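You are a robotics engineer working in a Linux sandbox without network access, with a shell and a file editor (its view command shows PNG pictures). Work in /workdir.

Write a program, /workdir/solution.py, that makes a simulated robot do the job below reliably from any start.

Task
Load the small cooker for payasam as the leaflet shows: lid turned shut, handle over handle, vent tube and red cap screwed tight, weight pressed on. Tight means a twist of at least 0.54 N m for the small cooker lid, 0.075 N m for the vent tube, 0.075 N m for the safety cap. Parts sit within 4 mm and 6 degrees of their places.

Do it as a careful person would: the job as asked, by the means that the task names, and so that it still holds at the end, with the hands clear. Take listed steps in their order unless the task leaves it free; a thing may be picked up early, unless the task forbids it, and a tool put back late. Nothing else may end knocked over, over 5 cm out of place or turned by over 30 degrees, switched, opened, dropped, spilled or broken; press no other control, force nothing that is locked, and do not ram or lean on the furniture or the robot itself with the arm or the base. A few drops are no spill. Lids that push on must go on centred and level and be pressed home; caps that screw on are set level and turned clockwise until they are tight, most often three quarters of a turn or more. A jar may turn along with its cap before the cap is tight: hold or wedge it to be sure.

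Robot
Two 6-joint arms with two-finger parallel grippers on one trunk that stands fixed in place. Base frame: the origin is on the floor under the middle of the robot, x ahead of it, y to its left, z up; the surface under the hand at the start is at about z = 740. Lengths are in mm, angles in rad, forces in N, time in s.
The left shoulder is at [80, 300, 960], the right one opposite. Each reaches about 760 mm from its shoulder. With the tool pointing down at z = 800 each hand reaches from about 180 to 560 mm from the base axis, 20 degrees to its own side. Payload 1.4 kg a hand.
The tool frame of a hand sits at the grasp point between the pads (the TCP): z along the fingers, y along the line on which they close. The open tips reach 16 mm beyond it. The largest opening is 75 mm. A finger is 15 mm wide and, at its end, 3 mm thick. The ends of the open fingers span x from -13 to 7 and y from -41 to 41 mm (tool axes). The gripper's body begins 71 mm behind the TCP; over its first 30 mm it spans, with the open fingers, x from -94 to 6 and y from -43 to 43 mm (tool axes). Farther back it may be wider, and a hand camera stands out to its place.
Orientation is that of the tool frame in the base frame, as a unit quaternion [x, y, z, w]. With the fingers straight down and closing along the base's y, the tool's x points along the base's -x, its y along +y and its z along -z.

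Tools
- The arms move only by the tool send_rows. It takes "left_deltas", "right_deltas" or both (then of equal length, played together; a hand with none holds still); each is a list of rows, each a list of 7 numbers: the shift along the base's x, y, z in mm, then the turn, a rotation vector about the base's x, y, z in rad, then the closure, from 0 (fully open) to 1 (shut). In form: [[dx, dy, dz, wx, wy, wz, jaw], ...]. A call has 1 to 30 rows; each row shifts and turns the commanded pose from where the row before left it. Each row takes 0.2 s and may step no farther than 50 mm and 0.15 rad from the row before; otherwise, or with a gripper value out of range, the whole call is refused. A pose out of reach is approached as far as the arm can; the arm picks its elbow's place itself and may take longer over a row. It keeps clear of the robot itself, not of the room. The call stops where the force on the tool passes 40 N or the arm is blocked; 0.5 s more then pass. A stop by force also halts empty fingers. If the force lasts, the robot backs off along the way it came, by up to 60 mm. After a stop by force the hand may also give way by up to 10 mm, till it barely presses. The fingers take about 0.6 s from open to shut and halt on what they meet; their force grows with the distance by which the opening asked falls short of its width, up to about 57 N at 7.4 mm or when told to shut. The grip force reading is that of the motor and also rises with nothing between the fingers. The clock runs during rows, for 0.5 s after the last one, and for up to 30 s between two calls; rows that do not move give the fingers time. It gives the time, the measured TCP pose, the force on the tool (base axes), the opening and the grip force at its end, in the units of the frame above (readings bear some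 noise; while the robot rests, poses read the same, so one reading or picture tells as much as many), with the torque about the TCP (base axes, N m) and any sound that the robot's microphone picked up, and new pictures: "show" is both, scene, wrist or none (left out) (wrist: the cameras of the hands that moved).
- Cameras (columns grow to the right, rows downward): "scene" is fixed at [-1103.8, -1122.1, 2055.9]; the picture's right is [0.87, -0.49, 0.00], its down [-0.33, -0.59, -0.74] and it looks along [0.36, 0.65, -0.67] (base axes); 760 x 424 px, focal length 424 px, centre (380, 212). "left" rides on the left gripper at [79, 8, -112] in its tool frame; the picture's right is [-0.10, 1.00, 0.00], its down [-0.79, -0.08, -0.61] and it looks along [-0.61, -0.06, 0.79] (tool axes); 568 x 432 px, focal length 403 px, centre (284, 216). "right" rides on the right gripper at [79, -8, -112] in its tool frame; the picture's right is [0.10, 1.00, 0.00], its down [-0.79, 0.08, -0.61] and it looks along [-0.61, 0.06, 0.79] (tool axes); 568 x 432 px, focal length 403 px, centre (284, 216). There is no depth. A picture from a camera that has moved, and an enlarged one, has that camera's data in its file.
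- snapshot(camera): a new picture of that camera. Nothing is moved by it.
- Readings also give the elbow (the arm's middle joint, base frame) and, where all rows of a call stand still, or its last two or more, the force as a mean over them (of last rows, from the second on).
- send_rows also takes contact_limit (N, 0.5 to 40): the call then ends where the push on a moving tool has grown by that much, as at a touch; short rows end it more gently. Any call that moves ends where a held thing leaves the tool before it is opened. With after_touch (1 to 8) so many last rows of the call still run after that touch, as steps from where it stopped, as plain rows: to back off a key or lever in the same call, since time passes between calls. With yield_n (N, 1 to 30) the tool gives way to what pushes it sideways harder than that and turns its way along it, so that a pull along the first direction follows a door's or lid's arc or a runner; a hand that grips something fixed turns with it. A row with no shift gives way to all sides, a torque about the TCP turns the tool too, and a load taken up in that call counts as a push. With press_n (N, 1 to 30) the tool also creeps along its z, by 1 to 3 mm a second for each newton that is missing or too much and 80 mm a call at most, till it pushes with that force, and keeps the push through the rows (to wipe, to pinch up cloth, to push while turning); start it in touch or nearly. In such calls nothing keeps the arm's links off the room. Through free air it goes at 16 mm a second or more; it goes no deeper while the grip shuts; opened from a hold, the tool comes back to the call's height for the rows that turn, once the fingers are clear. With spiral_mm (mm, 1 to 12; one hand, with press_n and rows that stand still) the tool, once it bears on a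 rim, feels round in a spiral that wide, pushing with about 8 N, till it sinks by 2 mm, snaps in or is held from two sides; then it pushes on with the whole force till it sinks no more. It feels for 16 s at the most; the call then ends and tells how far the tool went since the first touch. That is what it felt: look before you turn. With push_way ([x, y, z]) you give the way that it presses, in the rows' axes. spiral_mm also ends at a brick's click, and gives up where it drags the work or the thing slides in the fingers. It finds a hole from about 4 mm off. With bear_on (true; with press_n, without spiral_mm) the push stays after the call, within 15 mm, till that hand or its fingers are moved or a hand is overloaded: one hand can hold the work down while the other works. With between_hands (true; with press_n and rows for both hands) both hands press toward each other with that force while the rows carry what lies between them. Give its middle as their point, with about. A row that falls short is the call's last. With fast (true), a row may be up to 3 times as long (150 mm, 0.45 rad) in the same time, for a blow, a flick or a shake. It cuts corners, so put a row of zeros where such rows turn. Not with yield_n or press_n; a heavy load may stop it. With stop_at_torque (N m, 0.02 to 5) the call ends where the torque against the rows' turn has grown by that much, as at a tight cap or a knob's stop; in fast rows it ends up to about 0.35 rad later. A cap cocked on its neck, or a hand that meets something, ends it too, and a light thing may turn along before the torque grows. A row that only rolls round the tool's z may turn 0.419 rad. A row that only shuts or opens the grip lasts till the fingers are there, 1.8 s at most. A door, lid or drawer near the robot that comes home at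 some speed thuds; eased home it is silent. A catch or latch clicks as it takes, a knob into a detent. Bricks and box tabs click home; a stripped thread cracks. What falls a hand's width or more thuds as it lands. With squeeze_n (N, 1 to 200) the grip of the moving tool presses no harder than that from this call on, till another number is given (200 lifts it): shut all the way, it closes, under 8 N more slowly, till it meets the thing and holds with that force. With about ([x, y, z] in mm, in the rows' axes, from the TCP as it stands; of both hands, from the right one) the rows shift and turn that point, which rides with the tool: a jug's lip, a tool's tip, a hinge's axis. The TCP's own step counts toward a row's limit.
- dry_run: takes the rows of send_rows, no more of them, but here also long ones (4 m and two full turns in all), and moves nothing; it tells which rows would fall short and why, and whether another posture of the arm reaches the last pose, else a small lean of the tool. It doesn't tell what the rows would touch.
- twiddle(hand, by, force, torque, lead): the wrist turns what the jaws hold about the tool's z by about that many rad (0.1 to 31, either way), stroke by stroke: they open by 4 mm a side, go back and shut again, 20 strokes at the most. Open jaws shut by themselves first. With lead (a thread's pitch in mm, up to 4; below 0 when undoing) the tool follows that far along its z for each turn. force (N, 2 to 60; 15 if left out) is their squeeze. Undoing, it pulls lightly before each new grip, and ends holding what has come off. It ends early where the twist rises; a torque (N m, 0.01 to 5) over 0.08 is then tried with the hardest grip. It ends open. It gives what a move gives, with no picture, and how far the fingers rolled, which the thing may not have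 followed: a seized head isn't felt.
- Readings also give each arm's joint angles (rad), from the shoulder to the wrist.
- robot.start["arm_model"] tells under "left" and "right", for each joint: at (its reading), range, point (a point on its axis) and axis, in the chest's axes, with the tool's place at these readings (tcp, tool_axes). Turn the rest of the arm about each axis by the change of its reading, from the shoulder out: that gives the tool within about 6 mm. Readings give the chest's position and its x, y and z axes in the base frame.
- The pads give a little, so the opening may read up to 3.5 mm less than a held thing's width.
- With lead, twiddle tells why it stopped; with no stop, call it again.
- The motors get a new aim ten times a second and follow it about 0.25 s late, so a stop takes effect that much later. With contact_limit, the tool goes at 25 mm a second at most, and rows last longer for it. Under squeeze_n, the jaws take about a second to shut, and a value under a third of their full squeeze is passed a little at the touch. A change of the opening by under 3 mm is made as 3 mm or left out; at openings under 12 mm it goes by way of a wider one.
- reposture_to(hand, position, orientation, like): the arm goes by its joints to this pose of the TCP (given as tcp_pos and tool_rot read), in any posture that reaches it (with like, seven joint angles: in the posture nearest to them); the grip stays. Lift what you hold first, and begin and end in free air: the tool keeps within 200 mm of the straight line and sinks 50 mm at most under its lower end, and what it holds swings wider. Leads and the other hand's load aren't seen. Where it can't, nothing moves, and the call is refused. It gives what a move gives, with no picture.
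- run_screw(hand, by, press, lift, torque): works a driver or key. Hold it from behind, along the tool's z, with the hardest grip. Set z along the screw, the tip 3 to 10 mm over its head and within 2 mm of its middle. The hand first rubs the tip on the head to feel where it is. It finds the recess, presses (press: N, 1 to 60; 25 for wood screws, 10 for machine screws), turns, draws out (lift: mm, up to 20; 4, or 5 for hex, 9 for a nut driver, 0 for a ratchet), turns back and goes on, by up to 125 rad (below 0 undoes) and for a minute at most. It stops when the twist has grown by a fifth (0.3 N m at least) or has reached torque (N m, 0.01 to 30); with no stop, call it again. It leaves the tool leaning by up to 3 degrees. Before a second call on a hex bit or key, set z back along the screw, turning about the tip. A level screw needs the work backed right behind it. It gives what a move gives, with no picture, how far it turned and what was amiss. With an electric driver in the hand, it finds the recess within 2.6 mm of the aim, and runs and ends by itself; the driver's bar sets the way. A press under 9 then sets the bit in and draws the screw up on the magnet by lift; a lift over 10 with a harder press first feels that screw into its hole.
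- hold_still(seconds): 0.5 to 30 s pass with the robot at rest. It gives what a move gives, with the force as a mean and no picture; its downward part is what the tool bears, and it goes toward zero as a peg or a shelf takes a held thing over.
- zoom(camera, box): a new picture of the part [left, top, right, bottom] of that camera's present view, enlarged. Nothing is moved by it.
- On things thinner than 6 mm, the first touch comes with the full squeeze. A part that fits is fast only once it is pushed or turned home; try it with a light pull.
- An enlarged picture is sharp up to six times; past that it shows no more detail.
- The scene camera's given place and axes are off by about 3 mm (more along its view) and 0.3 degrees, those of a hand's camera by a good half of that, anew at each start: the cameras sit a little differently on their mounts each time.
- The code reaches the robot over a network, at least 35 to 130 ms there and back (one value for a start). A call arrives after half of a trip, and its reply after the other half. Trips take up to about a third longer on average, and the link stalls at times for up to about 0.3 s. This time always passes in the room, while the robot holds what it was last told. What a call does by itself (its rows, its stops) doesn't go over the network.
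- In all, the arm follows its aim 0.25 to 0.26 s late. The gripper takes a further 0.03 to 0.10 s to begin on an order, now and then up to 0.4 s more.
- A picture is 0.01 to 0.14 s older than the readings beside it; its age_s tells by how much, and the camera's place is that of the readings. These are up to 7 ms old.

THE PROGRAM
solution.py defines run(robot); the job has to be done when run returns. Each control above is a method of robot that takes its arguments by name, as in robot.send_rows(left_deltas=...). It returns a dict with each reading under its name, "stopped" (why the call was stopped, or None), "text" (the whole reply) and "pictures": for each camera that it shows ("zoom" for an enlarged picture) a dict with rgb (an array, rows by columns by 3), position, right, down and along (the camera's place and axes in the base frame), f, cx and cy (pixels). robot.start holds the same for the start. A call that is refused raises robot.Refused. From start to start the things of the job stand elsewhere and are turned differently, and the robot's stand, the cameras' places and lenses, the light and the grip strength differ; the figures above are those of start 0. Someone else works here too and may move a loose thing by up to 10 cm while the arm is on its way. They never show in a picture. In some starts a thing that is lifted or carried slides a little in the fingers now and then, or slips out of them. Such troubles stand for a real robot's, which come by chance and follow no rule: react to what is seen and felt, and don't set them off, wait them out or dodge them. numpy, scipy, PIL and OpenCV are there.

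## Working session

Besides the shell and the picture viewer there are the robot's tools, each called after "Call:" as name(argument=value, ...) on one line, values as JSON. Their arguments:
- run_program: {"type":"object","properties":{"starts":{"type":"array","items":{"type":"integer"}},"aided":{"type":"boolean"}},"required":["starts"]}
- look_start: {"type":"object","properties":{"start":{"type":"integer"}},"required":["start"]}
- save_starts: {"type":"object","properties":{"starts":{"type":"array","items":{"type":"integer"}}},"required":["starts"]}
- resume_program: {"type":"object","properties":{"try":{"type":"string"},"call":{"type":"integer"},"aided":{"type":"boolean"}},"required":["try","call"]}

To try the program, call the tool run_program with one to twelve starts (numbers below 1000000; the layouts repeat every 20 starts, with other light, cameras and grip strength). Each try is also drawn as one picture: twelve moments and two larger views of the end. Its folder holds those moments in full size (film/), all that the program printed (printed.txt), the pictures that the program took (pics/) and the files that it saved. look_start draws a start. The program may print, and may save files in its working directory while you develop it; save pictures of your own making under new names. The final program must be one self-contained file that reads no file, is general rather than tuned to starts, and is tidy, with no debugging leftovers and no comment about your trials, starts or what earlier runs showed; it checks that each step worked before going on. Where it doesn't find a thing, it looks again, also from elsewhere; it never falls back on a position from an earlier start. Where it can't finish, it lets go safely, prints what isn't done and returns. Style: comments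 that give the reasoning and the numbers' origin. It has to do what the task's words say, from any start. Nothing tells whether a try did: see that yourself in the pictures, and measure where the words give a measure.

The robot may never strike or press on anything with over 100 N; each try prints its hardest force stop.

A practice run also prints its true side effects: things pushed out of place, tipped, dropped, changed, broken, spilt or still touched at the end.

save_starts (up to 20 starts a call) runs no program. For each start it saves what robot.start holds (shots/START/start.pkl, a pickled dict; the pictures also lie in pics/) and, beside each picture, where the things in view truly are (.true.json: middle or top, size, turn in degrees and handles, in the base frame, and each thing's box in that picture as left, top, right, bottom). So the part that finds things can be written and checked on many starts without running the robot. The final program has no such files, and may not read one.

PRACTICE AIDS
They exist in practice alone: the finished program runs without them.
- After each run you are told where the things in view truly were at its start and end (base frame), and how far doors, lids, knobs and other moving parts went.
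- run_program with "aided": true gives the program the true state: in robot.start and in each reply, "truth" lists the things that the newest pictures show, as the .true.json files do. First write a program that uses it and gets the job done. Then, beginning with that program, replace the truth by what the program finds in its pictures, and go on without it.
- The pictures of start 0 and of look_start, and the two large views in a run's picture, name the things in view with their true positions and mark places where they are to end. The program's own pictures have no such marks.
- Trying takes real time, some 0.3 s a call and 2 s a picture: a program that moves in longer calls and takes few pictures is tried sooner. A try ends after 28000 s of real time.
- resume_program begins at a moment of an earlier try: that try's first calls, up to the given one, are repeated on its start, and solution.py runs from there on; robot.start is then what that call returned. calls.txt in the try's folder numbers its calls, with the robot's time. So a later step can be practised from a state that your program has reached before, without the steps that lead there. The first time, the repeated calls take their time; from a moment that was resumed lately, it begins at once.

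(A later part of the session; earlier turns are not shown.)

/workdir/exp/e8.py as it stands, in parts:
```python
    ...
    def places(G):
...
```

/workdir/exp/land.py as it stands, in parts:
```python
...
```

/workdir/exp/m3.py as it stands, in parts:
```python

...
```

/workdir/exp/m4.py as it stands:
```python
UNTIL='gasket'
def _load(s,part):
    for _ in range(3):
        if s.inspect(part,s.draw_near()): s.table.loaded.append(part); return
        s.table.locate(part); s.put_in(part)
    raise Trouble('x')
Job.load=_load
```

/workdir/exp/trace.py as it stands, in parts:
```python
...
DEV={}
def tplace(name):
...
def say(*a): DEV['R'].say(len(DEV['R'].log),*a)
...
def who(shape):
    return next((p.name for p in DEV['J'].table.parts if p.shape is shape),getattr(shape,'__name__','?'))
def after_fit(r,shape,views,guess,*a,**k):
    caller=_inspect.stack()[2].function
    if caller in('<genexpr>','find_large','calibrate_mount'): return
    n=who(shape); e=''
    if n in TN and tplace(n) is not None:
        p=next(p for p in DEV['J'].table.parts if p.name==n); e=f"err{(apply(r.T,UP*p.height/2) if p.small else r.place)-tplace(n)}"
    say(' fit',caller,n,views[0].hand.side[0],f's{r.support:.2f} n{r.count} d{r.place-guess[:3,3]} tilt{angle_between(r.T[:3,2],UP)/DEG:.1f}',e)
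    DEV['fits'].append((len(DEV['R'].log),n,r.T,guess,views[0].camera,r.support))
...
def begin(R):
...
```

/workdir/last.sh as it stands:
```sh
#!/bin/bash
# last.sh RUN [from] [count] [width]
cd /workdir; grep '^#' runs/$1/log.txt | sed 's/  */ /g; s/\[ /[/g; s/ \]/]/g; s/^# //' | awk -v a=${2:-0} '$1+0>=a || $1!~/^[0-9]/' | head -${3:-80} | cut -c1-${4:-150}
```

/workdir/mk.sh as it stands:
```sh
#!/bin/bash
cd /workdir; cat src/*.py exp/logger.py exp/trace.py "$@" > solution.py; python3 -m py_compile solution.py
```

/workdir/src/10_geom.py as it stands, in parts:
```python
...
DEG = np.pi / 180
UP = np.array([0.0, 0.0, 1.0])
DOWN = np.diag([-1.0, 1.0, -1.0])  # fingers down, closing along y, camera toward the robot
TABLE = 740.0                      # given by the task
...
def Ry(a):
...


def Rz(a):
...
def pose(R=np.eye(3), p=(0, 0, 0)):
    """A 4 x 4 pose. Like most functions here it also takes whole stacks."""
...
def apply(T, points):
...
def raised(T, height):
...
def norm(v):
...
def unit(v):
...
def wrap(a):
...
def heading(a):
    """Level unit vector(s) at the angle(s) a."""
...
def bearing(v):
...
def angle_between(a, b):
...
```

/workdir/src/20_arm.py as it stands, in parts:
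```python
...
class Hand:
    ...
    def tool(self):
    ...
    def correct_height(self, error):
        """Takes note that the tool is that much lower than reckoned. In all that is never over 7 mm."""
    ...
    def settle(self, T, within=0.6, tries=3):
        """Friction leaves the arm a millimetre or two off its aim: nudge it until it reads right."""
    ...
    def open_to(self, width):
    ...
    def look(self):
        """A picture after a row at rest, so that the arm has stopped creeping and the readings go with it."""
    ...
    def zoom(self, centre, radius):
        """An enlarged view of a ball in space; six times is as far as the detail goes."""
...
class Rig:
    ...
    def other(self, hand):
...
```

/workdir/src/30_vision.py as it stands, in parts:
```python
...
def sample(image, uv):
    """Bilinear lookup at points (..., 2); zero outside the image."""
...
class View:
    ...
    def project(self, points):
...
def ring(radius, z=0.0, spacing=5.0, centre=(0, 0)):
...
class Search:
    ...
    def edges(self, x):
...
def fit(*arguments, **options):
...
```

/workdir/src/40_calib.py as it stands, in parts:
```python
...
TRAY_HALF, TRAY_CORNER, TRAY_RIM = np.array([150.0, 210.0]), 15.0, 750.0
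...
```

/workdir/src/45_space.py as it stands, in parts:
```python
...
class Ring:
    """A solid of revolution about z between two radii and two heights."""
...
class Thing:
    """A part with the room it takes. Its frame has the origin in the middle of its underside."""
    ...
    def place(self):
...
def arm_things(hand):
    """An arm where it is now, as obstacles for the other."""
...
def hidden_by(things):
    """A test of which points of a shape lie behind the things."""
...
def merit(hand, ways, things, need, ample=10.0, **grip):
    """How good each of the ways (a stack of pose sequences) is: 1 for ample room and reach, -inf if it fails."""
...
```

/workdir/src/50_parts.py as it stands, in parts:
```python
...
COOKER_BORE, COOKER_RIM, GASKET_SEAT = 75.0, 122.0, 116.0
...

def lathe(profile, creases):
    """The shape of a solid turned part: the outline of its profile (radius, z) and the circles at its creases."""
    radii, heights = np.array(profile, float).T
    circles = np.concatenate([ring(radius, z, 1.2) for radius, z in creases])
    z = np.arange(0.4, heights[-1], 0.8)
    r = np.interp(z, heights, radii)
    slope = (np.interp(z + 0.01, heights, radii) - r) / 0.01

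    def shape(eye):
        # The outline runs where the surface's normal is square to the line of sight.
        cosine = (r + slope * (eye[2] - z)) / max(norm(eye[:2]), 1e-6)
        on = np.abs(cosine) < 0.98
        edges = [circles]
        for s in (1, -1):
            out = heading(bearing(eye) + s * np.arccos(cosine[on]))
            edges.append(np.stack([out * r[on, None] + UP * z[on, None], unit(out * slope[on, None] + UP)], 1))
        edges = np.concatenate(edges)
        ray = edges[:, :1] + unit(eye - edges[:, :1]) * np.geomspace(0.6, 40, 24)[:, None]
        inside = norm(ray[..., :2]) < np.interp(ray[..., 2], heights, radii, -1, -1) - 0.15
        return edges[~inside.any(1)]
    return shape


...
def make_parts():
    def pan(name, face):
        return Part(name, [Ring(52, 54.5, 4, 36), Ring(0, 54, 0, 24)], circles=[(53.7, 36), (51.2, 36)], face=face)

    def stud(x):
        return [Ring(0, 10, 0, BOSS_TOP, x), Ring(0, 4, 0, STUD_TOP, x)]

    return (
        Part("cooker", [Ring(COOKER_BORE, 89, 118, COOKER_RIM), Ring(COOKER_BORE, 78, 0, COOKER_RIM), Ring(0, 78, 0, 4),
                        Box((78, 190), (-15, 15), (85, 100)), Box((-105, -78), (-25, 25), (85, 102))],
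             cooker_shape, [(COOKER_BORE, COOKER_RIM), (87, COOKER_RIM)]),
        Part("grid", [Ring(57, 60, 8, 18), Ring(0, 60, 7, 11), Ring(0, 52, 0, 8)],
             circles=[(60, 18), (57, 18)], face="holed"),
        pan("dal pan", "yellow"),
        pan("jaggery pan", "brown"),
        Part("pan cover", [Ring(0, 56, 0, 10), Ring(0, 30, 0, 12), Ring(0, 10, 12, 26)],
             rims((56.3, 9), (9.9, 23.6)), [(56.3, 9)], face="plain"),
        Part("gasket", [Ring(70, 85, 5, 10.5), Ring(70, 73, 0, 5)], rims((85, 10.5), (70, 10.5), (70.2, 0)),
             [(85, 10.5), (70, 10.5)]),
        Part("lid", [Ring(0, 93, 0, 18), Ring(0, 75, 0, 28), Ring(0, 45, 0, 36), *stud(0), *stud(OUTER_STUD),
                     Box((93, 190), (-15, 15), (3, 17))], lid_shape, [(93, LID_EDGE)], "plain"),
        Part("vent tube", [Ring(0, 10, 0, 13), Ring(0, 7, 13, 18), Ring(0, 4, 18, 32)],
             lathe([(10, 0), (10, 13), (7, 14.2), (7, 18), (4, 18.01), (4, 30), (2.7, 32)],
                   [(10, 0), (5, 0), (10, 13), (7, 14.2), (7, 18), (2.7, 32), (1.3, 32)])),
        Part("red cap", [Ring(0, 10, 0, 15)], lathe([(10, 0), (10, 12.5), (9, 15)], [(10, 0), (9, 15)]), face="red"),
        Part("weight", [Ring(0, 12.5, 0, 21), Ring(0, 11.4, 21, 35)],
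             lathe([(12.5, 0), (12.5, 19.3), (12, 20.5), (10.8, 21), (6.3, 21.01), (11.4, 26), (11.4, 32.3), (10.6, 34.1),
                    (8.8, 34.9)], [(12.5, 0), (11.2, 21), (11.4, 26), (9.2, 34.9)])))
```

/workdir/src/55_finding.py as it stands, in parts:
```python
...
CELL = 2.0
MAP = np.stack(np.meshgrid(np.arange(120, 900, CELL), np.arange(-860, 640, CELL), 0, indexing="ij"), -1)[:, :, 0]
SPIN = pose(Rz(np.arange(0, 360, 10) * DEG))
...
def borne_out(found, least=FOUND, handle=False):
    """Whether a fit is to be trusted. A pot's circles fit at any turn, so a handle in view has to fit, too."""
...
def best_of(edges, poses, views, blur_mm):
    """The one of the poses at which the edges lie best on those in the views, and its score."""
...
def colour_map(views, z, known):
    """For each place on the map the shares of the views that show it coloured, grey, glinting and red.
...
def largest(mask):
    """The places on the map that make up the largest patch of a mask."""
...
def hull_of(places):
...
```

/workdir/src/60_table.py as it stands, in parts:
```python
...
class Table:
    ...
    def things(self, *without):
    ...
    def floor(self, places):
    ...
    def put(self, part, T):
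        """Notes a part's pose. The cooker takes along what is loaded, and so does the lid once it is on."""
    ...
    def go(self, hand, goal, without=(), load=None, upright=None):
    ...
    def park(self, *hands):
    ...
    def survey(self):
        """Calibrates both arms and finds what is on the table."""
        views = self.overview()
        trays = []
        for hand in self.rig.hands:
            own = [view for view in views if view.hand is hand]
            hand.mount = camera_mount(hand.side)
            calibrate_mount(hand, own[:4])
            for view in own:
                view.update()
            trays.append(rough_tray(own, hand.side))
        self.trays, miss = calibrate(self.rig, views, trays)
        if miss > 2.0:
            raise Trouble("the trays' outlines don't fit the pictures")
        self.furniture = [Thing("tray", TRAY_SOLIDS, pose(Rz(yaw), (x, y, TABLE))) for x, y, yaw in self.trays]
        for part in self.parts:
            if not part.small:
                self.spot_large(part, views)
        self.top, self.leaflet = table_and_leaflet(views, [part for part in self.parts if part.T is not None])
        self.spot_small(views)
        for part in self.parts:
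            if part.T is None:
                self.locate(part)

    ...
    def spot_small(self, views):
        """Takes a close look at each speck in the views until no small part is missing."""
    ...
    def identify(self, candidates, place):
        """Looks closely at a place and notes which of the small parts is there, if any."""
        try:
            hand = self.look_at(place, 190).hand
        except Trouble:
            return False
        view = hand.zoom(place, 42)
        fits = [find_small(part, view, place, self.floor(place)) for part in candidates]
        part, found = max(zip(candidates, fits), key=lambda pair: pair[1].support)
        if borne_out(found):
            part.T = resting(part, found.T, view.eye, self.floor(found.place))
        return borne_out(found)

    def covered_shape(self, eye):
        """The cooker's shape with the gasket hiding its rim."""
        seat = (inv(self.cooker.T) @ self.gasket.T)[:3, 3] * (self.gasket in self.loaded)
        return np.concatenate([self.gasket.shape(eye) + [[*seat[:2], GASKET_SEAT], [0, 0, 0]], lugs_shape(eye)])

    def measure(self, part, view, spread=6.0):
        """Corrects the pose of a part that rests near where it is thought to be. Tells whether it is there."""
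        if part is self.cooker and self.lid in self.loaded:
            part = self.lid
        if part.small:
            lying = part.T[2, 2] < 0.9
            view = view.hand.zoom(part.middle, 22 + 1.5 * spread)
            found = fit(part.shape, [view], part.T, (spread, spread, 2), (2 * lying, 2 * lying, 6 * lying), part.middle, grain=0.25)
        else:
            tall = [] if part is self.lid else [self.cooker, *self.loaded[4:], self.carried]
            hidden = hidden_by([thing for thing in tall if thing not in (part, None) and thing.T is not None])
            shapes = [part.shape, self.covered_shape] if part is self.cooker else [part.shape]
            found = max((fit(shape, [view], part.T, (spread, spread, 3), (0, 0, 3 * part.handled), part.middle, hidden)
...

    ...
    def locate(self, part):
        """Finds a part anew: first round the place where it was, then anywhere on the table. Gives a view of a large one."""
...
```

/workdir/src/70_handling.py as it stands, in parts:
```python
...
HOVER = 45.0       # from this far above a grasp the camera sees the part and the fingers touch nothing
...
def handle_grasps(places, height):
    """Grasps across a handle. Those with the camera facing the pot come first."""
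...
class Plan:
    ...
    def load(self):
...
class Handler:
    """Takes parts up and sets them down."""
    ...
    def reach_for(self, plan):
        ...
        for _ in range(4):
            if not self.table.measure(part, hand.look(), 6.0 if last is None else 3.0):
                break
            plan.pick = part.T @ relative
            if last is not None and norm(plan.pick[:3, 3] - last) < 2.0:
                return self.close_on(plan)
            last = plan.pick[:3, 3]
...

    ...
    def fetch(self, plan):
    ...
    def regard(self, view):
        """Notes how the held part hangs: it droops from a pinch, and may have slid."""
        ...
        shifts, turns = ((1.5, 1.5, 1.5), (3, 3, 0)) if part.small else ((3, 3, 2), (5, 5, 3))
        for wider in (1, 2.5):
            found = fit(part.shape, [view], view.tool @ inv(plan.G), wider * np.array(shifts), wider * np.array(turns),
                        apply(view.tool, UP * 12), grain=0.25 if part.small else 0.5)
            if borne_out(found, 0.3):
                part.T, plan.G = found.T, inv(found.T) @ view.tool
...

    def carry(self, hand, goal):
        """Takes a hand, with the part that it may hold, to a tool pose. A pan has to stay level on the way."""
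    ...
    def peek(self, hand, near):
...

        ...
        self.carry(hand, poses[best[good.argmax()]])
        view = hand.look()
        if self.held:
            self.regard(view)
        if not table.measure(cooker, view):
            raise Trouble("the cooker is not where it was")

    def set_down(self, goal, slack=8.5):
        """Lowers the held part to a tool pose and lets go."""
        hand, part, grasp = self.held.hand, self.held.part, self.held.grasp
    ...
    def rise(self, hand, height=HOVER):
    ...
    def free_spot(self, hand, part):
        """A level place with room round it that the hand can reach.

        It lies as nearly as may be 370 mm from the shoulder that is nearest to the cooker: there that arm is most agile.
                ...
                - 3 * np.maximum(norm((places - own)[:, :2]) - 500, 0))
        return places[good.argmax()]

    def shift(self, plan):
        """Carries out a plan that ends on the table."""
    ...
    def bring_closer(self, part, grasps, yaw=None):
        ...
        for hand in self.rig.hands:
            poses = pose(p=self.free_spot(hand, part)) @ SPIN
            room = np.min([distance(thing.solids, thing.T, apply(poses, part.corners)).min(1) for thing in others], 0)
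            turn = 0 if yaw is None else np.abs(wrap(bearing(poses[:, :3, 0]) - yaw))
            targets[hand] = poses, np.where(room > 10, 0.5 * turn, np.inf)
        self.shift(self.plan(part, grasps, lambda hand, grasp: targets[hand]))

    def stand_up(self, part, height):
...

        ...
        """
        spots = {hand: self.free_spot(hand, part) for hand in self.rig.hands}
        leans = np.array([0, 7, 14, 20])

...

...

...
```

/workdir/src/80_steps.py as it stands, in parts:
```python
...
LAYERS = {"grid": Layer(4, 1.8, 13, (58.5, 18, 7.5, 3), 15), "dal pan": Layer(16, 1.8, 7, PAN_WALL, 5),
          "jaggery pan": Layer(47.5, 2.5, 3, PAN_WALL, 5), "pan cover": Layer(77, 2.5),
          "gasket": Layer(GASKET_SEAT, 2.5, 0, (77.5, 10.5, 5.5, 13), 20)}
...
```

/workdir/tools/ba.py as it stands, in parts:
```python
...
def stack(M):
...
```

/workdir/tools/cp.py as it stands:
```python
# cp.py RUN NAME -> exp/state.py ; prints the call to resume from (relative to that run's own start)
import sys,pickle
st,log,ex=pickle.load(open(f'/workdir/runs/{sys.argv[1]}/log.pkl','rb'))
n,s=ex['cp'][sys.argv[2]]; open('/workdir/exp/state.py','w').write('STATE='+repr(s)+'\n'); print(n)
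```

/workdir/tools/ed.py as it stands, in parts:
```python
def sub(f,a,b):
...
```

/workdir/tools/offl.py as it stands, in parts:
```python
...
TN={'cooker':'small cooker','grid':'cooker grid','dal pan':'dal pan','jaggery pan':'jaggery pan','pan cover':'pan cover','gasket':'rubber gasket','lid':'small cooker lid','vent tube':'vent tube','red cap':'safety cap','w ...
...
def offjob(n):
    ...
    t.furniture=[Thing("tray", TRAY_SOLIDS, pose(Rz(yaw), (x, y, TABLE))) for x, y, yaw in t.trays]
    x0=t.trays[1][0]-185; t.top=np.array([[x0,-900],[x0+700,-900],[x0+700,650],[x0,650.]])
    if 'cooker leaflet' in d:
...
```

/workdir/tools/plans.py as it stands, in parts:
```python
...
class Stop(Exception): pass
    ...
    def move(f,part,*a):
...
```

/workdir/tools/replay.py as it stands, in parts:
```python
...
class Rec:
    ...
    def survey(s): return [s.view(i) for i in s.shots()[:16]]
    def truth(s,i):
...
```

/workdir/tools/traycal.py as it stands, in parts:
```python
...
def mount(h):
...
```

View /workdir/pics/a.png

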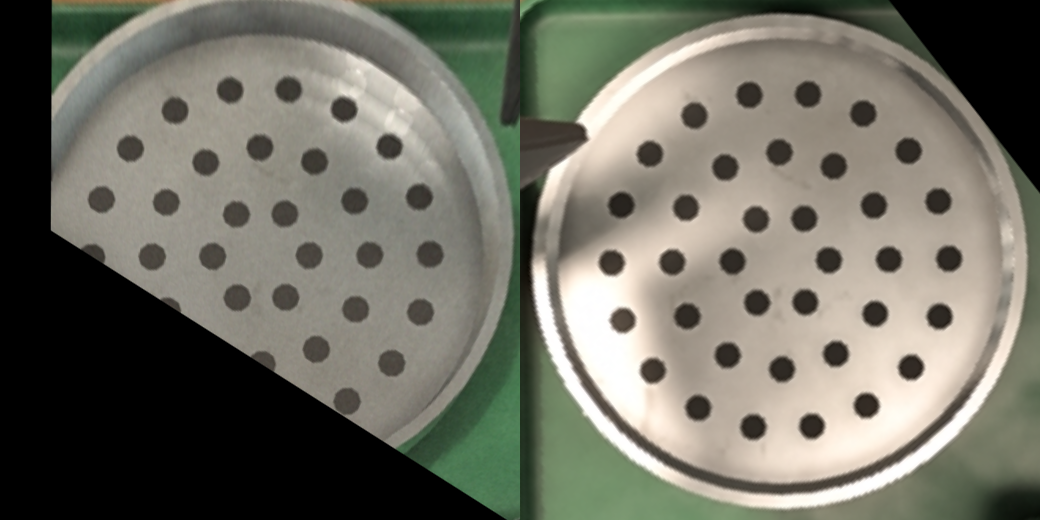

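```bash
cd /workdir && python3 tools/cp.py 032_start3 survey && cat > exp/e16.py <<'E'
@traced
def run(R):
    J=begin(R); H=J.handler; t=J.table; out=[]
    for part,side in ((J.layers[2],'right'),(J.layers[4],'right'),(J.layers[3],'left'),(J.layers[0],'left'),(J.lid,'left')):
        t.locate(part); hand=getattr(J.rig,side); other=J.rig.other(hand); s=1 if side=='left' else -1
        grasps=handle_grasps((112,),10) if part.handled else LAYERS[part.name].grasps((0,10,20))
        spot=np.array([400,s*80,1000.])
        plan=H.plan(part,grasps,lambda h,g:(pose(p=spot)@SPIN,(0 if h is hand else np.inf)+np.abs(wrap(bearing((SPIN@g.G)[:,:3,3])-s*np.pi/2))),30)
        H.fetch(plan); H.carry(hand,plan.place); hand.look(); P=hand.tool@inv(plan.G); part.T=P
        best=None
        for el in (-12,-6,0,6):
          for az in np.arange(-100,101,10)*DEG:
            for dist in (230,280):
                Rm=Rz(az)@Ry((-52+el)*DEG)@DOWN; sight=Rm@other.mount[:3,:3]@unit([0,-.1,1])
                T=pose(Rm,P[:3,3]-dist*sight-Rm@other.mount[:3,3])
                g=merit(other,T[None,None],t.things()+arm_things(hand),10,30,opening=75)[0]-.05*abs(sight[2]/DEG-5)
                if best is None or g>best[0]: best=(g,T)
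        say('show',part.name,best[0]); other.open_to(75); t.go(other,best[1]); v=other.look(); z=other.zoom(P[:3,3]+UP*10,part.radius*.85)
        out.append((part.name,z.rgb.astype(np.uint8),z.f,z.centre,z.camera,P)); pickle.dump(out,open('side.pkl','wb'))
        t.park(other); H.carry(hand,raised(plan.pick,HOVER)); H.set_down(plan.pick,20); H.rise(hand)
E
./mk.sh exp/state.py exp/e16.py
```

```text
51
```

Call:
resume_program(try="032_start3", call=51, aided=true)

```text
start 3: the program ran to its end; ended at 467 s after 157 calls; force stops 0; side effects: none; picture: runs/033_start3/film.png
truly, at the start (base frame, mm): small cooker middle [445.0, -80.0, 801.0], turned -180.0 degrees; cooker grid middle [535.0, 119.0, 753.0], turned 87.0 degrees; dal pan middle [358.0, -262.0, 762.0], turned 90.0 degrees; jaggery pan middle [508.0, -261.0, 762.0], turned 90.0 degrees; pan cover middle [376.0, 129.0, 757.0], turned 87.0 degrees; rubber gasket middle [435.0, -501.0, 749.0], turned 90.0 degrees; small cooker lid middle [467.0, 321.0, 769.0], turned -93.0 degrees; vent tube middle [561.0, -349.0, 754.0], turned 112.0 degrees; safety cap middle [485.0, -382.0, 751.0], turned 134.0 degrees; whistle weight middle [389.0, -383.0, 756.0], turned -176.0 degrees; green tray middle [434.0, -401.0, 746.0], turned -90.0 degrees; green tray middle [464.0, 264.0, 746.0], turned -93.0 degrees
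truly, at the end (base frame, mm): small cooker middle [445.0, -80.0, 801.0], turned -180.0 degrees; cooker grid middle [541.0, 119.0, 753.0], turned 90.0 degrees; dal pan middle [358.0, -262.0, 762.0], turned 90.0 degrees; jaggery pan middle [515.0, -261.0, 762.0], turned 82.0 degrees; pan cover middle [376.0, 129.0, 757.0], turned 87.0 degrees; rubber gasket middle [446.0, -509.0, 749.0], turned 81.0 degrees; small cooker lid middle [469.0, 323.0, 769.0], turned -94.0 degrees; vent tube middle [560.0, -347.0, 754.0], turned 111.0 degrees; safety cap middle [485.0, -382.0, 751.0], turned 134.0 degrees; whistle weight middle [387.0, -382.0, 757.0], turned 156.0 degrees; green tray middle [464.0, 264.0, 746.0], turned -93.0 degrees; green tray middle [435.0, -401.0, 746.0], turned -90.0 degrees; steamer plate middle [642.0, 154.0, 485.0], turned -90.0 degrees; cooker leaflet middle [752.0, -59.0, 873.0], turned -92.0 degrees; blue tray middle [710.0, 154.0, 476.0], turned -90.0 degrees
```

```bash
cd /workdir && ./last.sh 033_start3 0 200 120 | grep -E "show|TROUB|CRASH"; cat > /tmp/t3.py <<'E'
import sys; sys.path.insert(0,'/workdir/tools')
from replay import *
D=pickle.load(open('/workdir/runs/033_start3/side.pkl','rb')); ims=[]
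for n,rgb,f,c,cam,P in D:
    print(n,rgb.shape,'px/mm',round(f/((P[:3,3]-cam[:3,3])@cam[:3,2]),2),'eye',apply(inv(P),cam[:3,3]).round())
    h=rgb.shape[0]; ims.append(np.ascontiguousarray(rgb[::-1,::-1][h//5:h*4//5]))
while len(ims)<6: ims.append(ims[0]*0)
cv2.imwrite('/workdir/pics/a.png',np.vstack([np.hstack(ims[i:i+2]) for i in (0,2,4)])[...,::-1])
E
python3 /tmp/t3.py
```

```text
19 show jaggery pan 0.9593515651671685
50 show gasket 0.9593515651671685
81 show pan cover 0.9519747484760865
111 show grid 0.9519747484760865
143 show lid 0.9519747484760865
jaggery pan (432, 568, 3) px/mm 4.69 eye [ 40. 226. -27.]
gasket (432, 568, 3) px/mm 3.0 eye [ 47. 276. -22.]
pan cover (432, 568, 3) px/mm 4.57 eye [ 104. -259.  -34.]
grid (432, 568, 3) px/mm 4.26 eye [-215. -184.  -14.]
lid (432, 568, 3) px/mm 2.75 eye [-150.  237.  -31.]
```

View /workdir/pics/a.png

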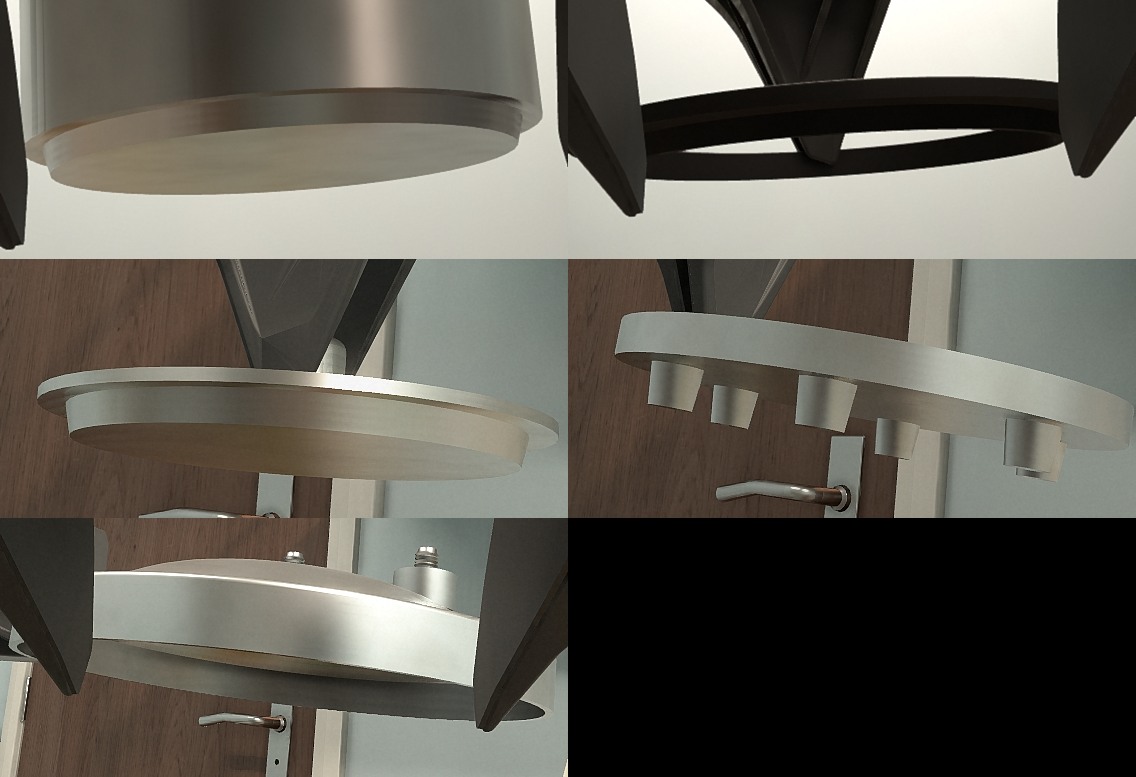

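```bash
cd /workdir && sed -n '/^CELL/,/^FOUND/p;/^def colour_map/,/^def table_and_leaflet/p' src/55_finding.py; cat > /tmp/t4.py <<'E'
import sys; sys.path.insert(0,'/workdir/tools')
from replay import *
ims=[]
for run in ('032_start1','032_start0','032_start5'):
    r=Rec(run); s=pickle.loads(r.extra['cp']['survey'][1]); V=r.survey()
    acc=np.zeros(MAP.shape[:2]+(3,)); n=np.zeros(MAP.shape[:2])
    for v in V:
        uv=v.project(MAP+UP*TABLE); f=sample(v.free,uv)*(((MAP+UP*TABLE-v.eye)@v.camera[:3,2])>10); acc+=sample(v.rgb,uv)*f[...,None]; n+=f
    im=(acc/(n[...,None]+1e-3)).astype(np.uint8).copy()
    P=((s['top'][:,:2]-MAP[0,0,:2])/CELL)[:,::-1].astype(np.int32); cv2.polylines(im,[P],True,(255,0,255),1); ims.append(im[::-1,::-1])
cv2.imwrite('/workdir/pics/a.png',np.vstack(ims)[...,::-1]); print(MAP[0,0],MAP[-1,-1],ims[0].shape)
E
python3 /tmp/t4.py
```

```text
CELL = 2.0
MAP = np.stack(np.meshgrid(np.arange(120, 900, CELL), np.arange(-860, 640, CELL), 0, indexing="ij"), -1)[:, :, 0]
SPIN = pose(Rz(np.arange(0, 360, 10) * DEG))
# The share of its edges that a fit needs to count as found. Shapes laid on the wrong thing stay under 0.35.
FOUND = 0.4
def colour_map(views, z, known):
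    """For each place on the map the shares of the views that show it coloured, grey, glinting and red.

    What the known things cover in a view is left out. Places that no view shows have no shares.
    """
    votes, seen = np.zeros(MAP.shape[:2] + (4,), np.float32), np.zeros(MAP.shape[:2] + (1,), np.float32)
    for view in views:
        free = view.free.copy()
        for thing in known:
            for solid in thing.solids:
                corners = apply(thing.T, solid.corners())
                if ((corners - view.eye) @ view.camera[:3, 2]).min() > 20:
                    hull = cv2.convexHull(np.round(view.project(corners)).astype(np.int32))
                    cv2.fillPoly(free, [hull], 0)
                    cv2.polylines(free, [hull], True, 0, 7)
        # Where a tray borders on wood the colours blend to grey; such thin lines don't count.
        green = view.greenness()
        grey = cv2.morphologyEx((np.abs(green) < 0.08).astype(np.uint8), cv2.MORPH_OPEN, np.ones((3, 3))) > 0
        # Glare on the table is grey, too, but smooth; a small steel part has light next to dark.
        light, size = blurred(view.rgb.sum(2), 0.7), int(8 * view.f / (view.eye[2] - z)) | 1
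        glinting = grey & (cv2.erode(light, np.ones((size, size))) < 0.65 * cv2.dilate(light, np.ones((size, size))))
        uv, rays = view.project(MAP + UP * z), MAP + UP * z - view.eye
        weight = (sample(free, uv) * (rays[..., 2] / norm(rays)) ** 4)[..., None]  # steep views count most
        votes += weight * sample(np.dstack([~grey, grey, glinting, green < -0.4]).astype(np.float32), uv)
        seen += weight
    return np.moveaxis(votes / (seen + 0.01), -1, 0)


def largest(mask):
    """The places on the map that make up the largest patch of a mask."""
    _, labels, stats, _ = cv2.connectedComponentsWithStats(mask.astype(np.uint8))
    return MAP[labels == 1 + stats[1:, cv2.CC_STAT_AREA].argmax()] if len(stats) > 1 else np.zeros((0, 3))


def hull_of(places):
    return cv2.convexHull(places[:, :2].astype(np.float32))[:, 0].astype(float)


def inside(hull, points):
    """How far points lie inside a convex outline that runs counterclockwise."""
    along = unit(np.roll(hull, -1, 0) - hull)
    away = points[..., None, :2] - hull
    return (along[:, 0] * away[..., 1] - along[:, 1] * away[..., 0]).min(-1)


def table_and_leaflet(views, known):
[ 120. -860.    0.] [898. 638.   0.] (390, 750, 3)
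```

View /workdir/pics/a.png

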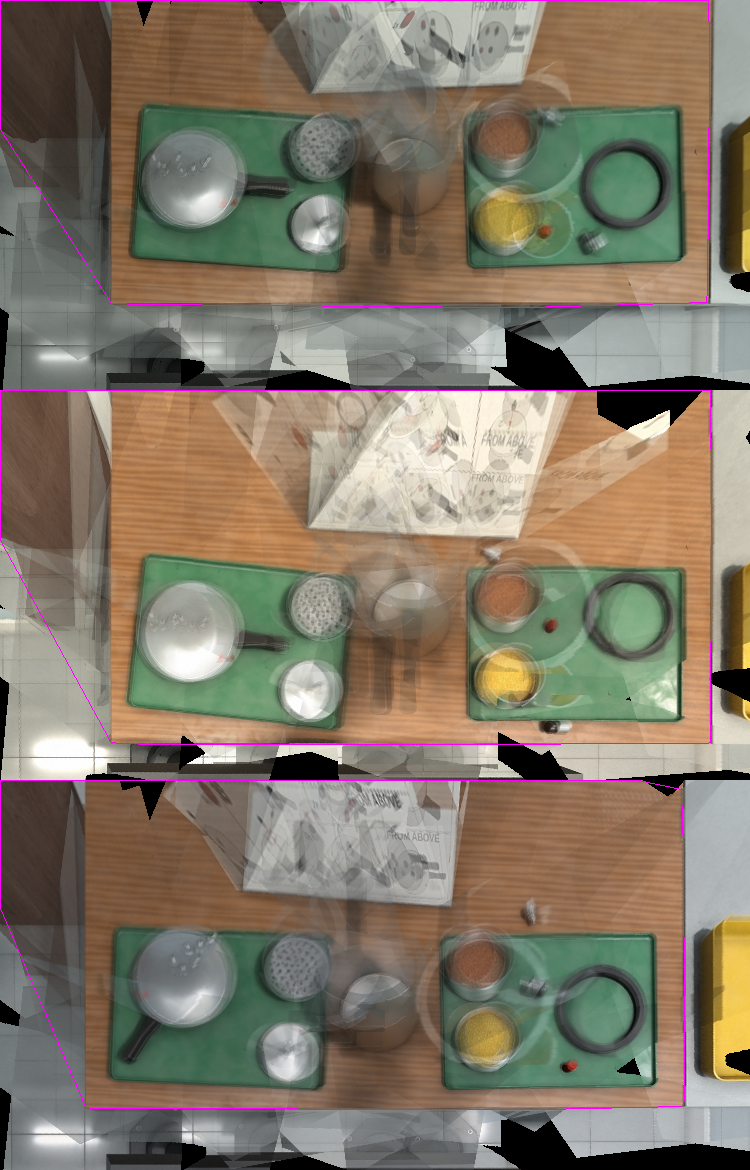

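```bash
cd /workdir && python3 - <<'E'
import sys; sys.path.insert(0,'tools')
from ed import *
sub('src/55_finding.py','''def table_and_leaflet(views, known):
    """The table top's outline, and the leaflet as an obstacle (None where none is seen)."""
    coloured, grey, _, _ = colour_map(views, TABLE, known)
    top = hull_of(largest(cv2.morphologyEx((coloured > 0.6).astype(np.uint8), cv2.MORPH_OPEN, np.ones((5, 5)))))''',
'''def table_and_leaflet(views, known, trays):
    """The table top's outline, and the leaflet as an obstacle (None where none is seen)."""
    coloured, grey, _, _ = colour_map(views, TABLE, known)
    # Furniture beside the table may be coloured, too: no more than 40 mm beyond the trays' ends is trusted.
    wood = (coloured > 0.6) & (np.abs(MAP[..., 1] - trays[:, 1].mean()) < np.ptp(trays[:, 1]) / 2 + TRAY_HALF[1] + 40)
    top = hull_of(largest(cv2.morphologyEx(wood.astype(np.uint8), cv2.MORPH_OPEN, np.ones((5, 5)))))''')
sub('src/60_table.py','if part.T is not None])\n        self.spot_small(views)','if part.T is not None], self.trays)\n        self.spot_small(views)')
sub('tools/offl.py','[[x0,-900],[x0+700,-900],[x0+700,650],[x0,650.]]','[[x0,t.trays[1][1]-250],[x0+700,t.trays[1][1]-250],[x0+700,t.trays[0][1]+250],[x0,t.trays[0][1]+250]]')
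sub('src/50_parts.py','''def lathe(profile''','''def dish(outer, inner, top, skirt, floor=None):
    """The shape of a round dish: its rim, the foot of its wall outside at the height skirt, and inside at floor."""
    rim = np.concatenate([ring(outer, top, 3.0), ring(inner, top, 3.0)])
    walls = [(ring(radius, z, 3.0), side) for radius, z, side in ((outer, skirt, 1), (inner, floor, -1)) if z]

    def shape(eye):
        # The foot of a wall shows only where the wall faces the eye by 12 degrees or more.
        facing = (side * (unit(eye - edges[:, 0]) * unit(edges[:, 0] * [1, 1, 0])).sum(1) > 0.2 for edges, side in walls)
        return np.concatenate([rim, *(edges[keep] for (edges, _), keep in zip(walls, facing))])
    return shape


HOLES = np.concatenate([ring(3.2, 12, 1.0, radius * heading(2 * np.pi * k / count)[:2])[::3]
                        for radius, count in ((12, 6), (27, 12), (42, 18)) for k in range(count)])


def lathe(profile''')
sub('src/50_parts.py','''[Ring(52, 54.5, 4, 36), Ring(0, 54, 0, 24)], circles=[(53.7, 36), (51.2, 36)], face=face)''','''[Ring(52, 54.5, 5, 36), Ring(0, 54, 0, 24)], dish(54.2, 51.5, 36, 5), [(54.2, 36), (51.5, 36)], face)''')
sub('src/50_parts.py','''[Ring(57, 60, 8, 18), Ring(0, 60, 7, 11), Ring(0, 52, 0, 8)],
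             circles=[(60, 18), (57, 18)], face="holed"),''','''[Ring(57, 60, 9, 18), Ring(0, 60, 9, 12), Ring(0, 52, 0, 9)],
             dish(60, 57, 18, 9, 12), [(60, 18), (57, 18)], "holed"),''')
# self-occlusion of the cooker's handle
sub('src/60_table.py','''            tall = [] if part is self.lid else [self.cooker, *self.loaded[4:], self.carried]
            hidden = hidden_by([thing for thing in tall if thing not in (part, None) and thing.T is not None])
''','''            hidden = hidden_by(self.screens(part))
''')
sub('src/60_table.py','''    def covered_shape(self, eye):''','''    def screens(self, part):
        """The things that may hide some of a large part. The pot may hide its own handle."""
        pot = Thing("pot", self.cooker.solids[:2], self.cooker.T) if part is self.cooker else self.cooker
        tall = [self.carried] if part is self.lid else [pot, *self.loaded[4:], self.carried]
        return [thing for thing in tall if thing not in (part, None) and thing.T is not None]

    def covered_shape(self, eye):''')
# grid holes
sub('src/70_handling.py','''            if not self.table.measure(part, hand.look(), 6.0 if last is None else 3.0):
                break
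            plan.pick = part.T @ relative
            if last is not None and norm(plan.pick[:3, 3] - last) < 2.0:
''','''            view = hand.look()
            if not self.table.measure(part, view, 6.0 if last is None else 3.0):
                break
            plan.pick = part.T @ relative
            if last is not None and norm(plan.pick[:3, 3] - last) < 2.0:
                if part.face == "holed":  # its holes repeat every 60 degrees, and will show best how it hangs
                    plan.G = inv(best_of(HOLES, part.T @ pose(Rz(np.arange(60) * DEG)), [view], 0.7)[0]) @ plan.pick
''')
sub('src/70_handling.py','''        for wider in (1, 2.5):
            found = fit(part.shape, [view],''','''        shape = (lambda eye: np.concatenate([part.shape(eye), HOLES])) if part.face == "holed" else part.shape
        for wider in (1, 2.5):
            found = fit(shape, [view],''')
sub('src/70_handling.py','if borne_out(found, 0.3):','if borne_out(found):')
sub('src/70_handling.py','''        return places[good.argmax()]

    def shift''','''        return places[good.argmax()], good.max()

    def shift''')
sub('src/70_handling.py','''        """A level place with room round it that the hand can reach.
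''','''        """A level place with room round it that the hand can reach, and how good it is, in mm.
''')
sub('src/70_handling.py','''            poses = pose(p=self.free_spot(hand, part)) @ SPIN
''','''            spot, good = self.free_spot(hand, part)
            poses = pose(p=spot) @ SPIN
''')
sub('src/70_handling.py','np.where(room > 10, 0.5 * turn, np.inf)','np.where(room > 10, 0.5 * turn - good / 200, np.inf)')
sub('src/70_handling.py','spots = {hand: self.free_spot(hand, part) for hand','spots = {hand: self.free_spot(hand, part)[0] for hand')
sub('exp/trace.py',"if caller in('<genexpr>','find_large','calibrate_mount'): return","if caller=='<genexpr>': caller=_inspect.stack()[3].function\n    if caller in('find_large','calibrate_mount','find_small') or r.support<.3 and 'covered' in str(shape): return")
sub('exp/trace.py',"getattr(shape,'__name__','?'))","{'<lambda>':'grid' if DEV['J'].table.carried else 'x'}.get(shape.__name__,shape.__name__))")
E
grep -n "def best_good\|good + 2 <= best.good" src/70_handling.py; cat tools/plans.py | cut -c1-200; sed -n '/^def find_large/,/^def find_small/p' src/55_finding.py
```

```text
127:            if good == -np.inf or (best and good + 2 <= best.good):
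import sys; sys.path.insert(0,'/workdir/tools')
from offl import *
class Stop(Exception): pass
def check(n):
    J=offjob(n); t=J.table; H=J.handler; out=[]
    if any(p.T is None for p in t.parts): out.append('missing:'+','.join(p.name for p in t.parts if p.T is None))
    t.put(J.cooker,pose(Rz(HANDLE_WAY),J.station())); out.append(str(J.cooker.place[:2].round()))
    plans=[]; P=Handler.plan
    def plan(*a,**k):
        p=P(H,*a,**k); plans.append(p); return p
    H.plan=plan
    def stop(*a,**k): raise Stop
    H.fetch=stop; t.park=stop; t.locate=lambda p:None; J.draw_near=lambda:None
    def do(f,*a):
        plans.clear()
        try: f(*a)
        except Stop: pass
        except Trouble as e: out.append('TROUBLE'); return None
        p=plans[-1]; out.append('-'*(len(plans)-1)+f'{p.hand.side[0]}{p.good:.1f}'); return p
    def move(f,part,*a):
        for k in range(3):
            p=do(f,*a)
            if p is None or len(plans)==1: return
            part.T=p.place@inv(p.grasp.G)
    for part in J.layers:
        move(J.put_in,part,part); part.T=pose(p=J.aim(part)); 
        if n<0: out.append('('); do(J.nudge,part); out.append(')')
        t.loaded.append(part)
    out.append('| lid'); move(J.put_lid_on,J.lid); J.lid.T=J.lid_seat(ARROW); t.loaded.append(J.lid); do(J.swing_lid); J.lid.T=J.lid_seat(6*DEG); do(J.tighten_lid); J.lid.T=J.lid_seat(0)
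    for part in(J.vent,J.cap,J.weight):
        out.append('| '+part.name[0]+str([max(len(J.sweep(h,part,g))*5 for h in J.rig.hands) for g in top_grasps(part,TIPS,(0,10,20))]))
        if part.T is None: continue
        for k in range(3):
            if part.T[2,2]>0.9: break
            p=do(H.stand_up,part,POSTS[part.name].waist)
            if p is None: break
            part.T=p.place@inv(p.grasp.G)
            if part.T[2,2]>0.9: part.T=pose(p=[*part.place[:2],t.floor(part.place)])
        if part.T[2,2]>0.9:
            for k in range(2):
                p=do(J.slip_on,part)
                if p is None or len(plans)==1: break
                part.T=p.place@inv(p.grasp.G)
        part.T=pose(p=J.seat(part)); t.loaded.append(part); t.put(J.cooker,J.cooker.T@pose(Rz(-0.4)))
    print(n,' '.join(out),flush=True)
for n in map(int,sys.argv[1:]): check(n)
def find_large(part, views, bottom):
    """A rough fit of a round part whose underside is at the height bottom, or None."""
    z = bottom + part.circles[0][1]
    for place, score in peaks(circle_score(views, [radius for radius, _ in part.circles], z), 8, 40):
        T = pose(p=place + UP * bottom)
        if part.handled:
            edges = part.shape(UP * 300)
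            T, _ = best_of(edges[norm(edges[:, 0, :2]) > 95], T @ pose(Rz(np.arange(0, 360, 1.5) * DEG)), views, 2.0)
        outline = apply(T, part.shape(UP * 300)[:, 0])
        view = max(views, key=lambda v: v.sees(outline).mean() - norm(v.eye - T[:3, 3]) / 1000)
        if score > 0.08 and (not part.face or face_of(view, place + UP * (z - 6)) == part.face):
            found = fit(part.shape, [view], T, (3, 3, 4), (0.3, 0.3, 1.5))
            if borne_out(found, 0.3, part.handled):
                return found
    return None


def find_small(part, view, near, floor):
```

```bash
cd /workdir && python3 - <<'E'
import sys; sys.path.insert(0,'tools')
from ed import *
sub('src/50_parts.py','dish(54.2, 51.5, 36, 5), [(54.2, 36), (51.5, 36)]','dish(53.7, 51.2, 36, 5), [(53.7, 36), (51.2, 36)]')
sub('src/70_handling.py','0.5 * turn - good / 200','0.5 * turn + (110 - good) / 200')
E
cat > exp/inlook.py <<'E'
_sd=Handler.set_down
def _set_down(s,goal,*a,**k):
    p=s.held.part; h=s.held.hand; J=DEV['J']; C=J.cooker
    def rel(tag):
        t=DEV['R'].truth[TN[p.name]]; e=(apply(p.T,UP*t['size'][2]/2)-C.place)-(np.array(t['centre'])-tplace('cooker'))
        f=unit(h.tool[:3,0]*[-1,-1,0]); say('REL',p.name,tag,(np.array([f,np.cross(UP,f),UP])@e).round(1),f"tilt{angle_between(p.T[:3,2],UP)/DEG:.0f}/{t['tilt']}",*(f's{x[5]:.2f}' for x in DEV['fits'][-3:]))
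    if p.name in LAYERS and norm((goal@inv(s.held.G))[:2,3]-C.place[:2])<20:
        top=apply(goal@inv(s.held.G),UP*p.circles[0][1])[2]-TABLE-COOKER_RIM; G0,C0=s.held.G,C.T; first=True
        for dz in (40,20,0,-20):
            if dz-top<10: continue
            h.move(raised(goal,dz-top),8); h.settle(raised(goal,dz-top),1,2); v=h.look()
            if first: p.T=v.tool@inv(G0); rel('peek'); first=False
            try: s.regard(v)
            except Trouble: continue
            d=h.drift; ok=s.table.measure(C,v,3); rel(f'{dz} {ok}'); s.held.G=G0; s.table.put(C,C0); h.correct_height(h.drift-d)
    _sd(s,goal,*a,**k)
Handler.set_down=_set_down
E
./mk.sh exp/land.py exp/inlook.py exp/m4.py exp/m3.py; (time python3 tools/plans.py 1 16) 2>&1 | cut -c1-120
```

```text
1 [ 413. -150.] r1.2 r2.0 r2.2 r3.0 r1.5 | lid l2.2 r3.0 l3.0 | v[235, 235, 215] r0.0 r2.3 | r[235, 235, 210] r2.2 | w[2
16 [ 338. -106.] l1.9 r2.0 r2.2 r3.0 r1.5 | lid -l0.8 l2.7 r3.0 l3.0 | v[245, 235, 215] r1.8 r2.3 | r[245, 235, 215] r2.

real	0m12.059s
user	0m11.888s
sys	0m0.328s
```

Call:
run_program(starts=[0,1,5], aided=true)

```text
start 0: the program ran to its end; ended at 727 s after 378 calls; force stops 0; side effects: none; picture: runs/034_start0/film.png
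truly, at the start (base frame, mm): small cooker middle [395.0, -180.0, 801.0], turned 180.0 degrees; cooker grid middle [454.0, 11.0, 753.0], turned 84.0 degrees; dal pan middle [310.0, -365.0, 762.0], turned 90.0 degrees; jaggery pan middle [460.0, -365.0, 762.0], turned 90.0 degrees; pan cover middle [295.0, 29.0, 757.0], turned 84.0 degrees; rubber gasket middle [439.0, -609.0, 749.0], turned -110.0 degrees; small cooker lid middle [397.0, 215.0, 769.0], turned -96.0 degrees; vent tube middle [561.0, -339.0, 750.0], turned 65.0 degrees; safety cap middle [418.0, -455.0, 751.0], turned -110.0 degrees; whistle weight middle [222.0, -461.0, 752.0], turned 89.0 degrees; green tray middle [390.0, 159.0, 746.0], turned -96.0 degrees; green tray middle [385.0, -505.0, 746.0], turned -90.0 degrees; cooker leaflet middle [702.0, -187.0, 873.0], turned -93.0 degrees
truly, at the end (base frame, mm): small cooker middle [313.0, -118.0, 801.0], turned 139.0 degrees; jaggery pan middle [348.0, -147.0, 805.0], turned 175.0 degrees; pan cover middle [346.0, -146.0, 829.0], turned 83.0 degrees; rubber gasket middle [342.0, -147.0, 865.0], turned -80.0 degrees; small cooker lid middle [397.0, 215.0, 769.0], turned -96.0 degrees; vent tube middle [561.0, -339.0, 750.0], turned 65.0 degrees; safety cap middle [418.0, -455.0, 751.0], turned -110.0 degrees; whistle weight middle [222.0, -461.0, 752.0], turned 89.0 degrees; green tray middle [385.0, -505.0, 746.0], turned -90.0 degrees; green tray middle [390.0, 159.0, 746.0], turned -96.0 degrees
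Trouble: the grid does not hang in the fingers as it should.
Trouble: the grid does not hang in the fingers as it should.
Trouble: the cooker is not where it was.

start 1: the program ran to its end; ended at 832 s after 413 calls; force stops 0; side effects: none; picture: runs/034_start1/film.png
truly, at the start (base frame, mm): small cooker middle [495.0, -180.0, 801.0], turned -180.0 degrees; cooker grid middle [583.0, 10.0, 753.0], turned 86.0 degrees; dal pan middle [434.0, -368.0, 762.0], turned 92.0 degrees; jaggery pan middle [583.0, -362.0, 762.0], turned 92.0 degrees; pan cover middle [441.0, 6.0, 758.0], turned -5.0 degrees; rubber gasket middle [517.0, -605.0, 749.0], turned 92.0 degrees; small cooker lid middle [518.0, 212.0, 769.0], turned -94.0 degrees; vent tube middle [639.0, -457.0, 754.0], turned -116.0 degrees; safety cap middle [424.0, -448.0, 751.0], turned -3.0 degrees; whistle weight middle [402.0, -534.0, 756.0], turned 28.0 degrees; green tray middle [513.0, 156.0, 746.0], turned -94.0 degrees; green tray middle [513.0, -505.0, 746.0], turned -88.0 degrees
truly, at the end (base frame, mm): small cooker middle [335.0, -113.0, 801.0], turned 140.0 degrees; dal pan middle [362.0, -144.0, 774.0], turned 38.0 degrees; pan cover middle [363.0, -144.0, 830.0], turned -135.0 degrees; rubber gasket middle [367.0, -141.0, 861.0], turned -100.0 degrees; small cooker lid middle [518.0, 212.0, 769.0], turned -94.0 degrees; vent tube middle [640.0, -458.0, 754.0], turned -26.0 degrees; safety cap middle [424.0, -448.0, 751.0], turned -3.0 degrees; whistle weight middle [403.0, -536.0, 757.0], turned -62.0 degrees; green tray middle [513.0, -505.0, 746.0], turned -88.0 degrees; green tray middle [513.0, 156.0, 746.0], turned -94.0 degrees
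Trouble: the fingers met something beside the cooker.
Trouble: the gasket does not hang in the fingers as it should.
Trouble: the gasket does not hang in the fingers as it should.
Trouble: the gasket does not hang in the fingers as it should.

start 5: the program ran to its end; ended at 713 s after 364 calls; force stops 0; side effects: none; picture: runs/034_start5/film.png
truly, at the start (base frame, mm): small cooker middle [475.0, -120.0, 801.0], turned 0.0 degrees; cooker grid middle [510.0, 59.0, 753.0], turned 88.0 degrees; dal pan middle [364.0, -331.0, 762.0], turned -1.0 degrees; jaggery pan middle [502.0, -315.0, 762.0], turned 91.0 degrees; pan cover middle [350.0, 66.0, 757.0], turned 88.0 degrees; rubber gasket middle [429.0, -556.0, 749.0], turned 91.0 degrees; small cooker lid middle [446.0, 304.0, 769.0], turned 145.0 degrees; vent tube middle [616.0, -420.0, 750.0], turned -162.0 degrees; safety cap middle [319.0, -492.0, 751.0], turned -170.0 degrees; whistle weight middle [467.0, -426.0, 756.0], turned -108.0 degrees; green tray middle [436.0, 203.0, 746.0], turned -92.0 degrees; green tray middle [428.0, -456.0, 746.0], turned -89.0 degrees
truly, at the end (base frame, mm): small cooker middle [306.0, -54.0, 801.0], turned 140.0 degrees; cooker grid middle [336.0, -81.0, 753.0], turned 50.0 degrees; pan cover middle [337.0, -82.0, 829.0], turned 127.0 degrees; rubber gasket middle [339.0, -82.0, 861.0], turned -120.0 degrees; small cooker lid middle [446.0, 304.0, 769.0], turned 145.0 degrees; vent tube middle [616.0, -420.0, 750.0], turned -162.0 degrees; safety cap middle [319.0, -492.0, 751.0], turned -170.0 degrees; whistle weight middle [465.0, -425.0, 757.0], turned 162.0 degrees; green tray middle [428.0, -456.0, 746.0], turned -89.0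 degrees; green tray middle [436.0, 203.0, 746.0], turned -92.0 degrees
Trouble: the grid does not hang in the fingers as it should.
Trouble: the jaggery pan slipped out of the fingers.
```

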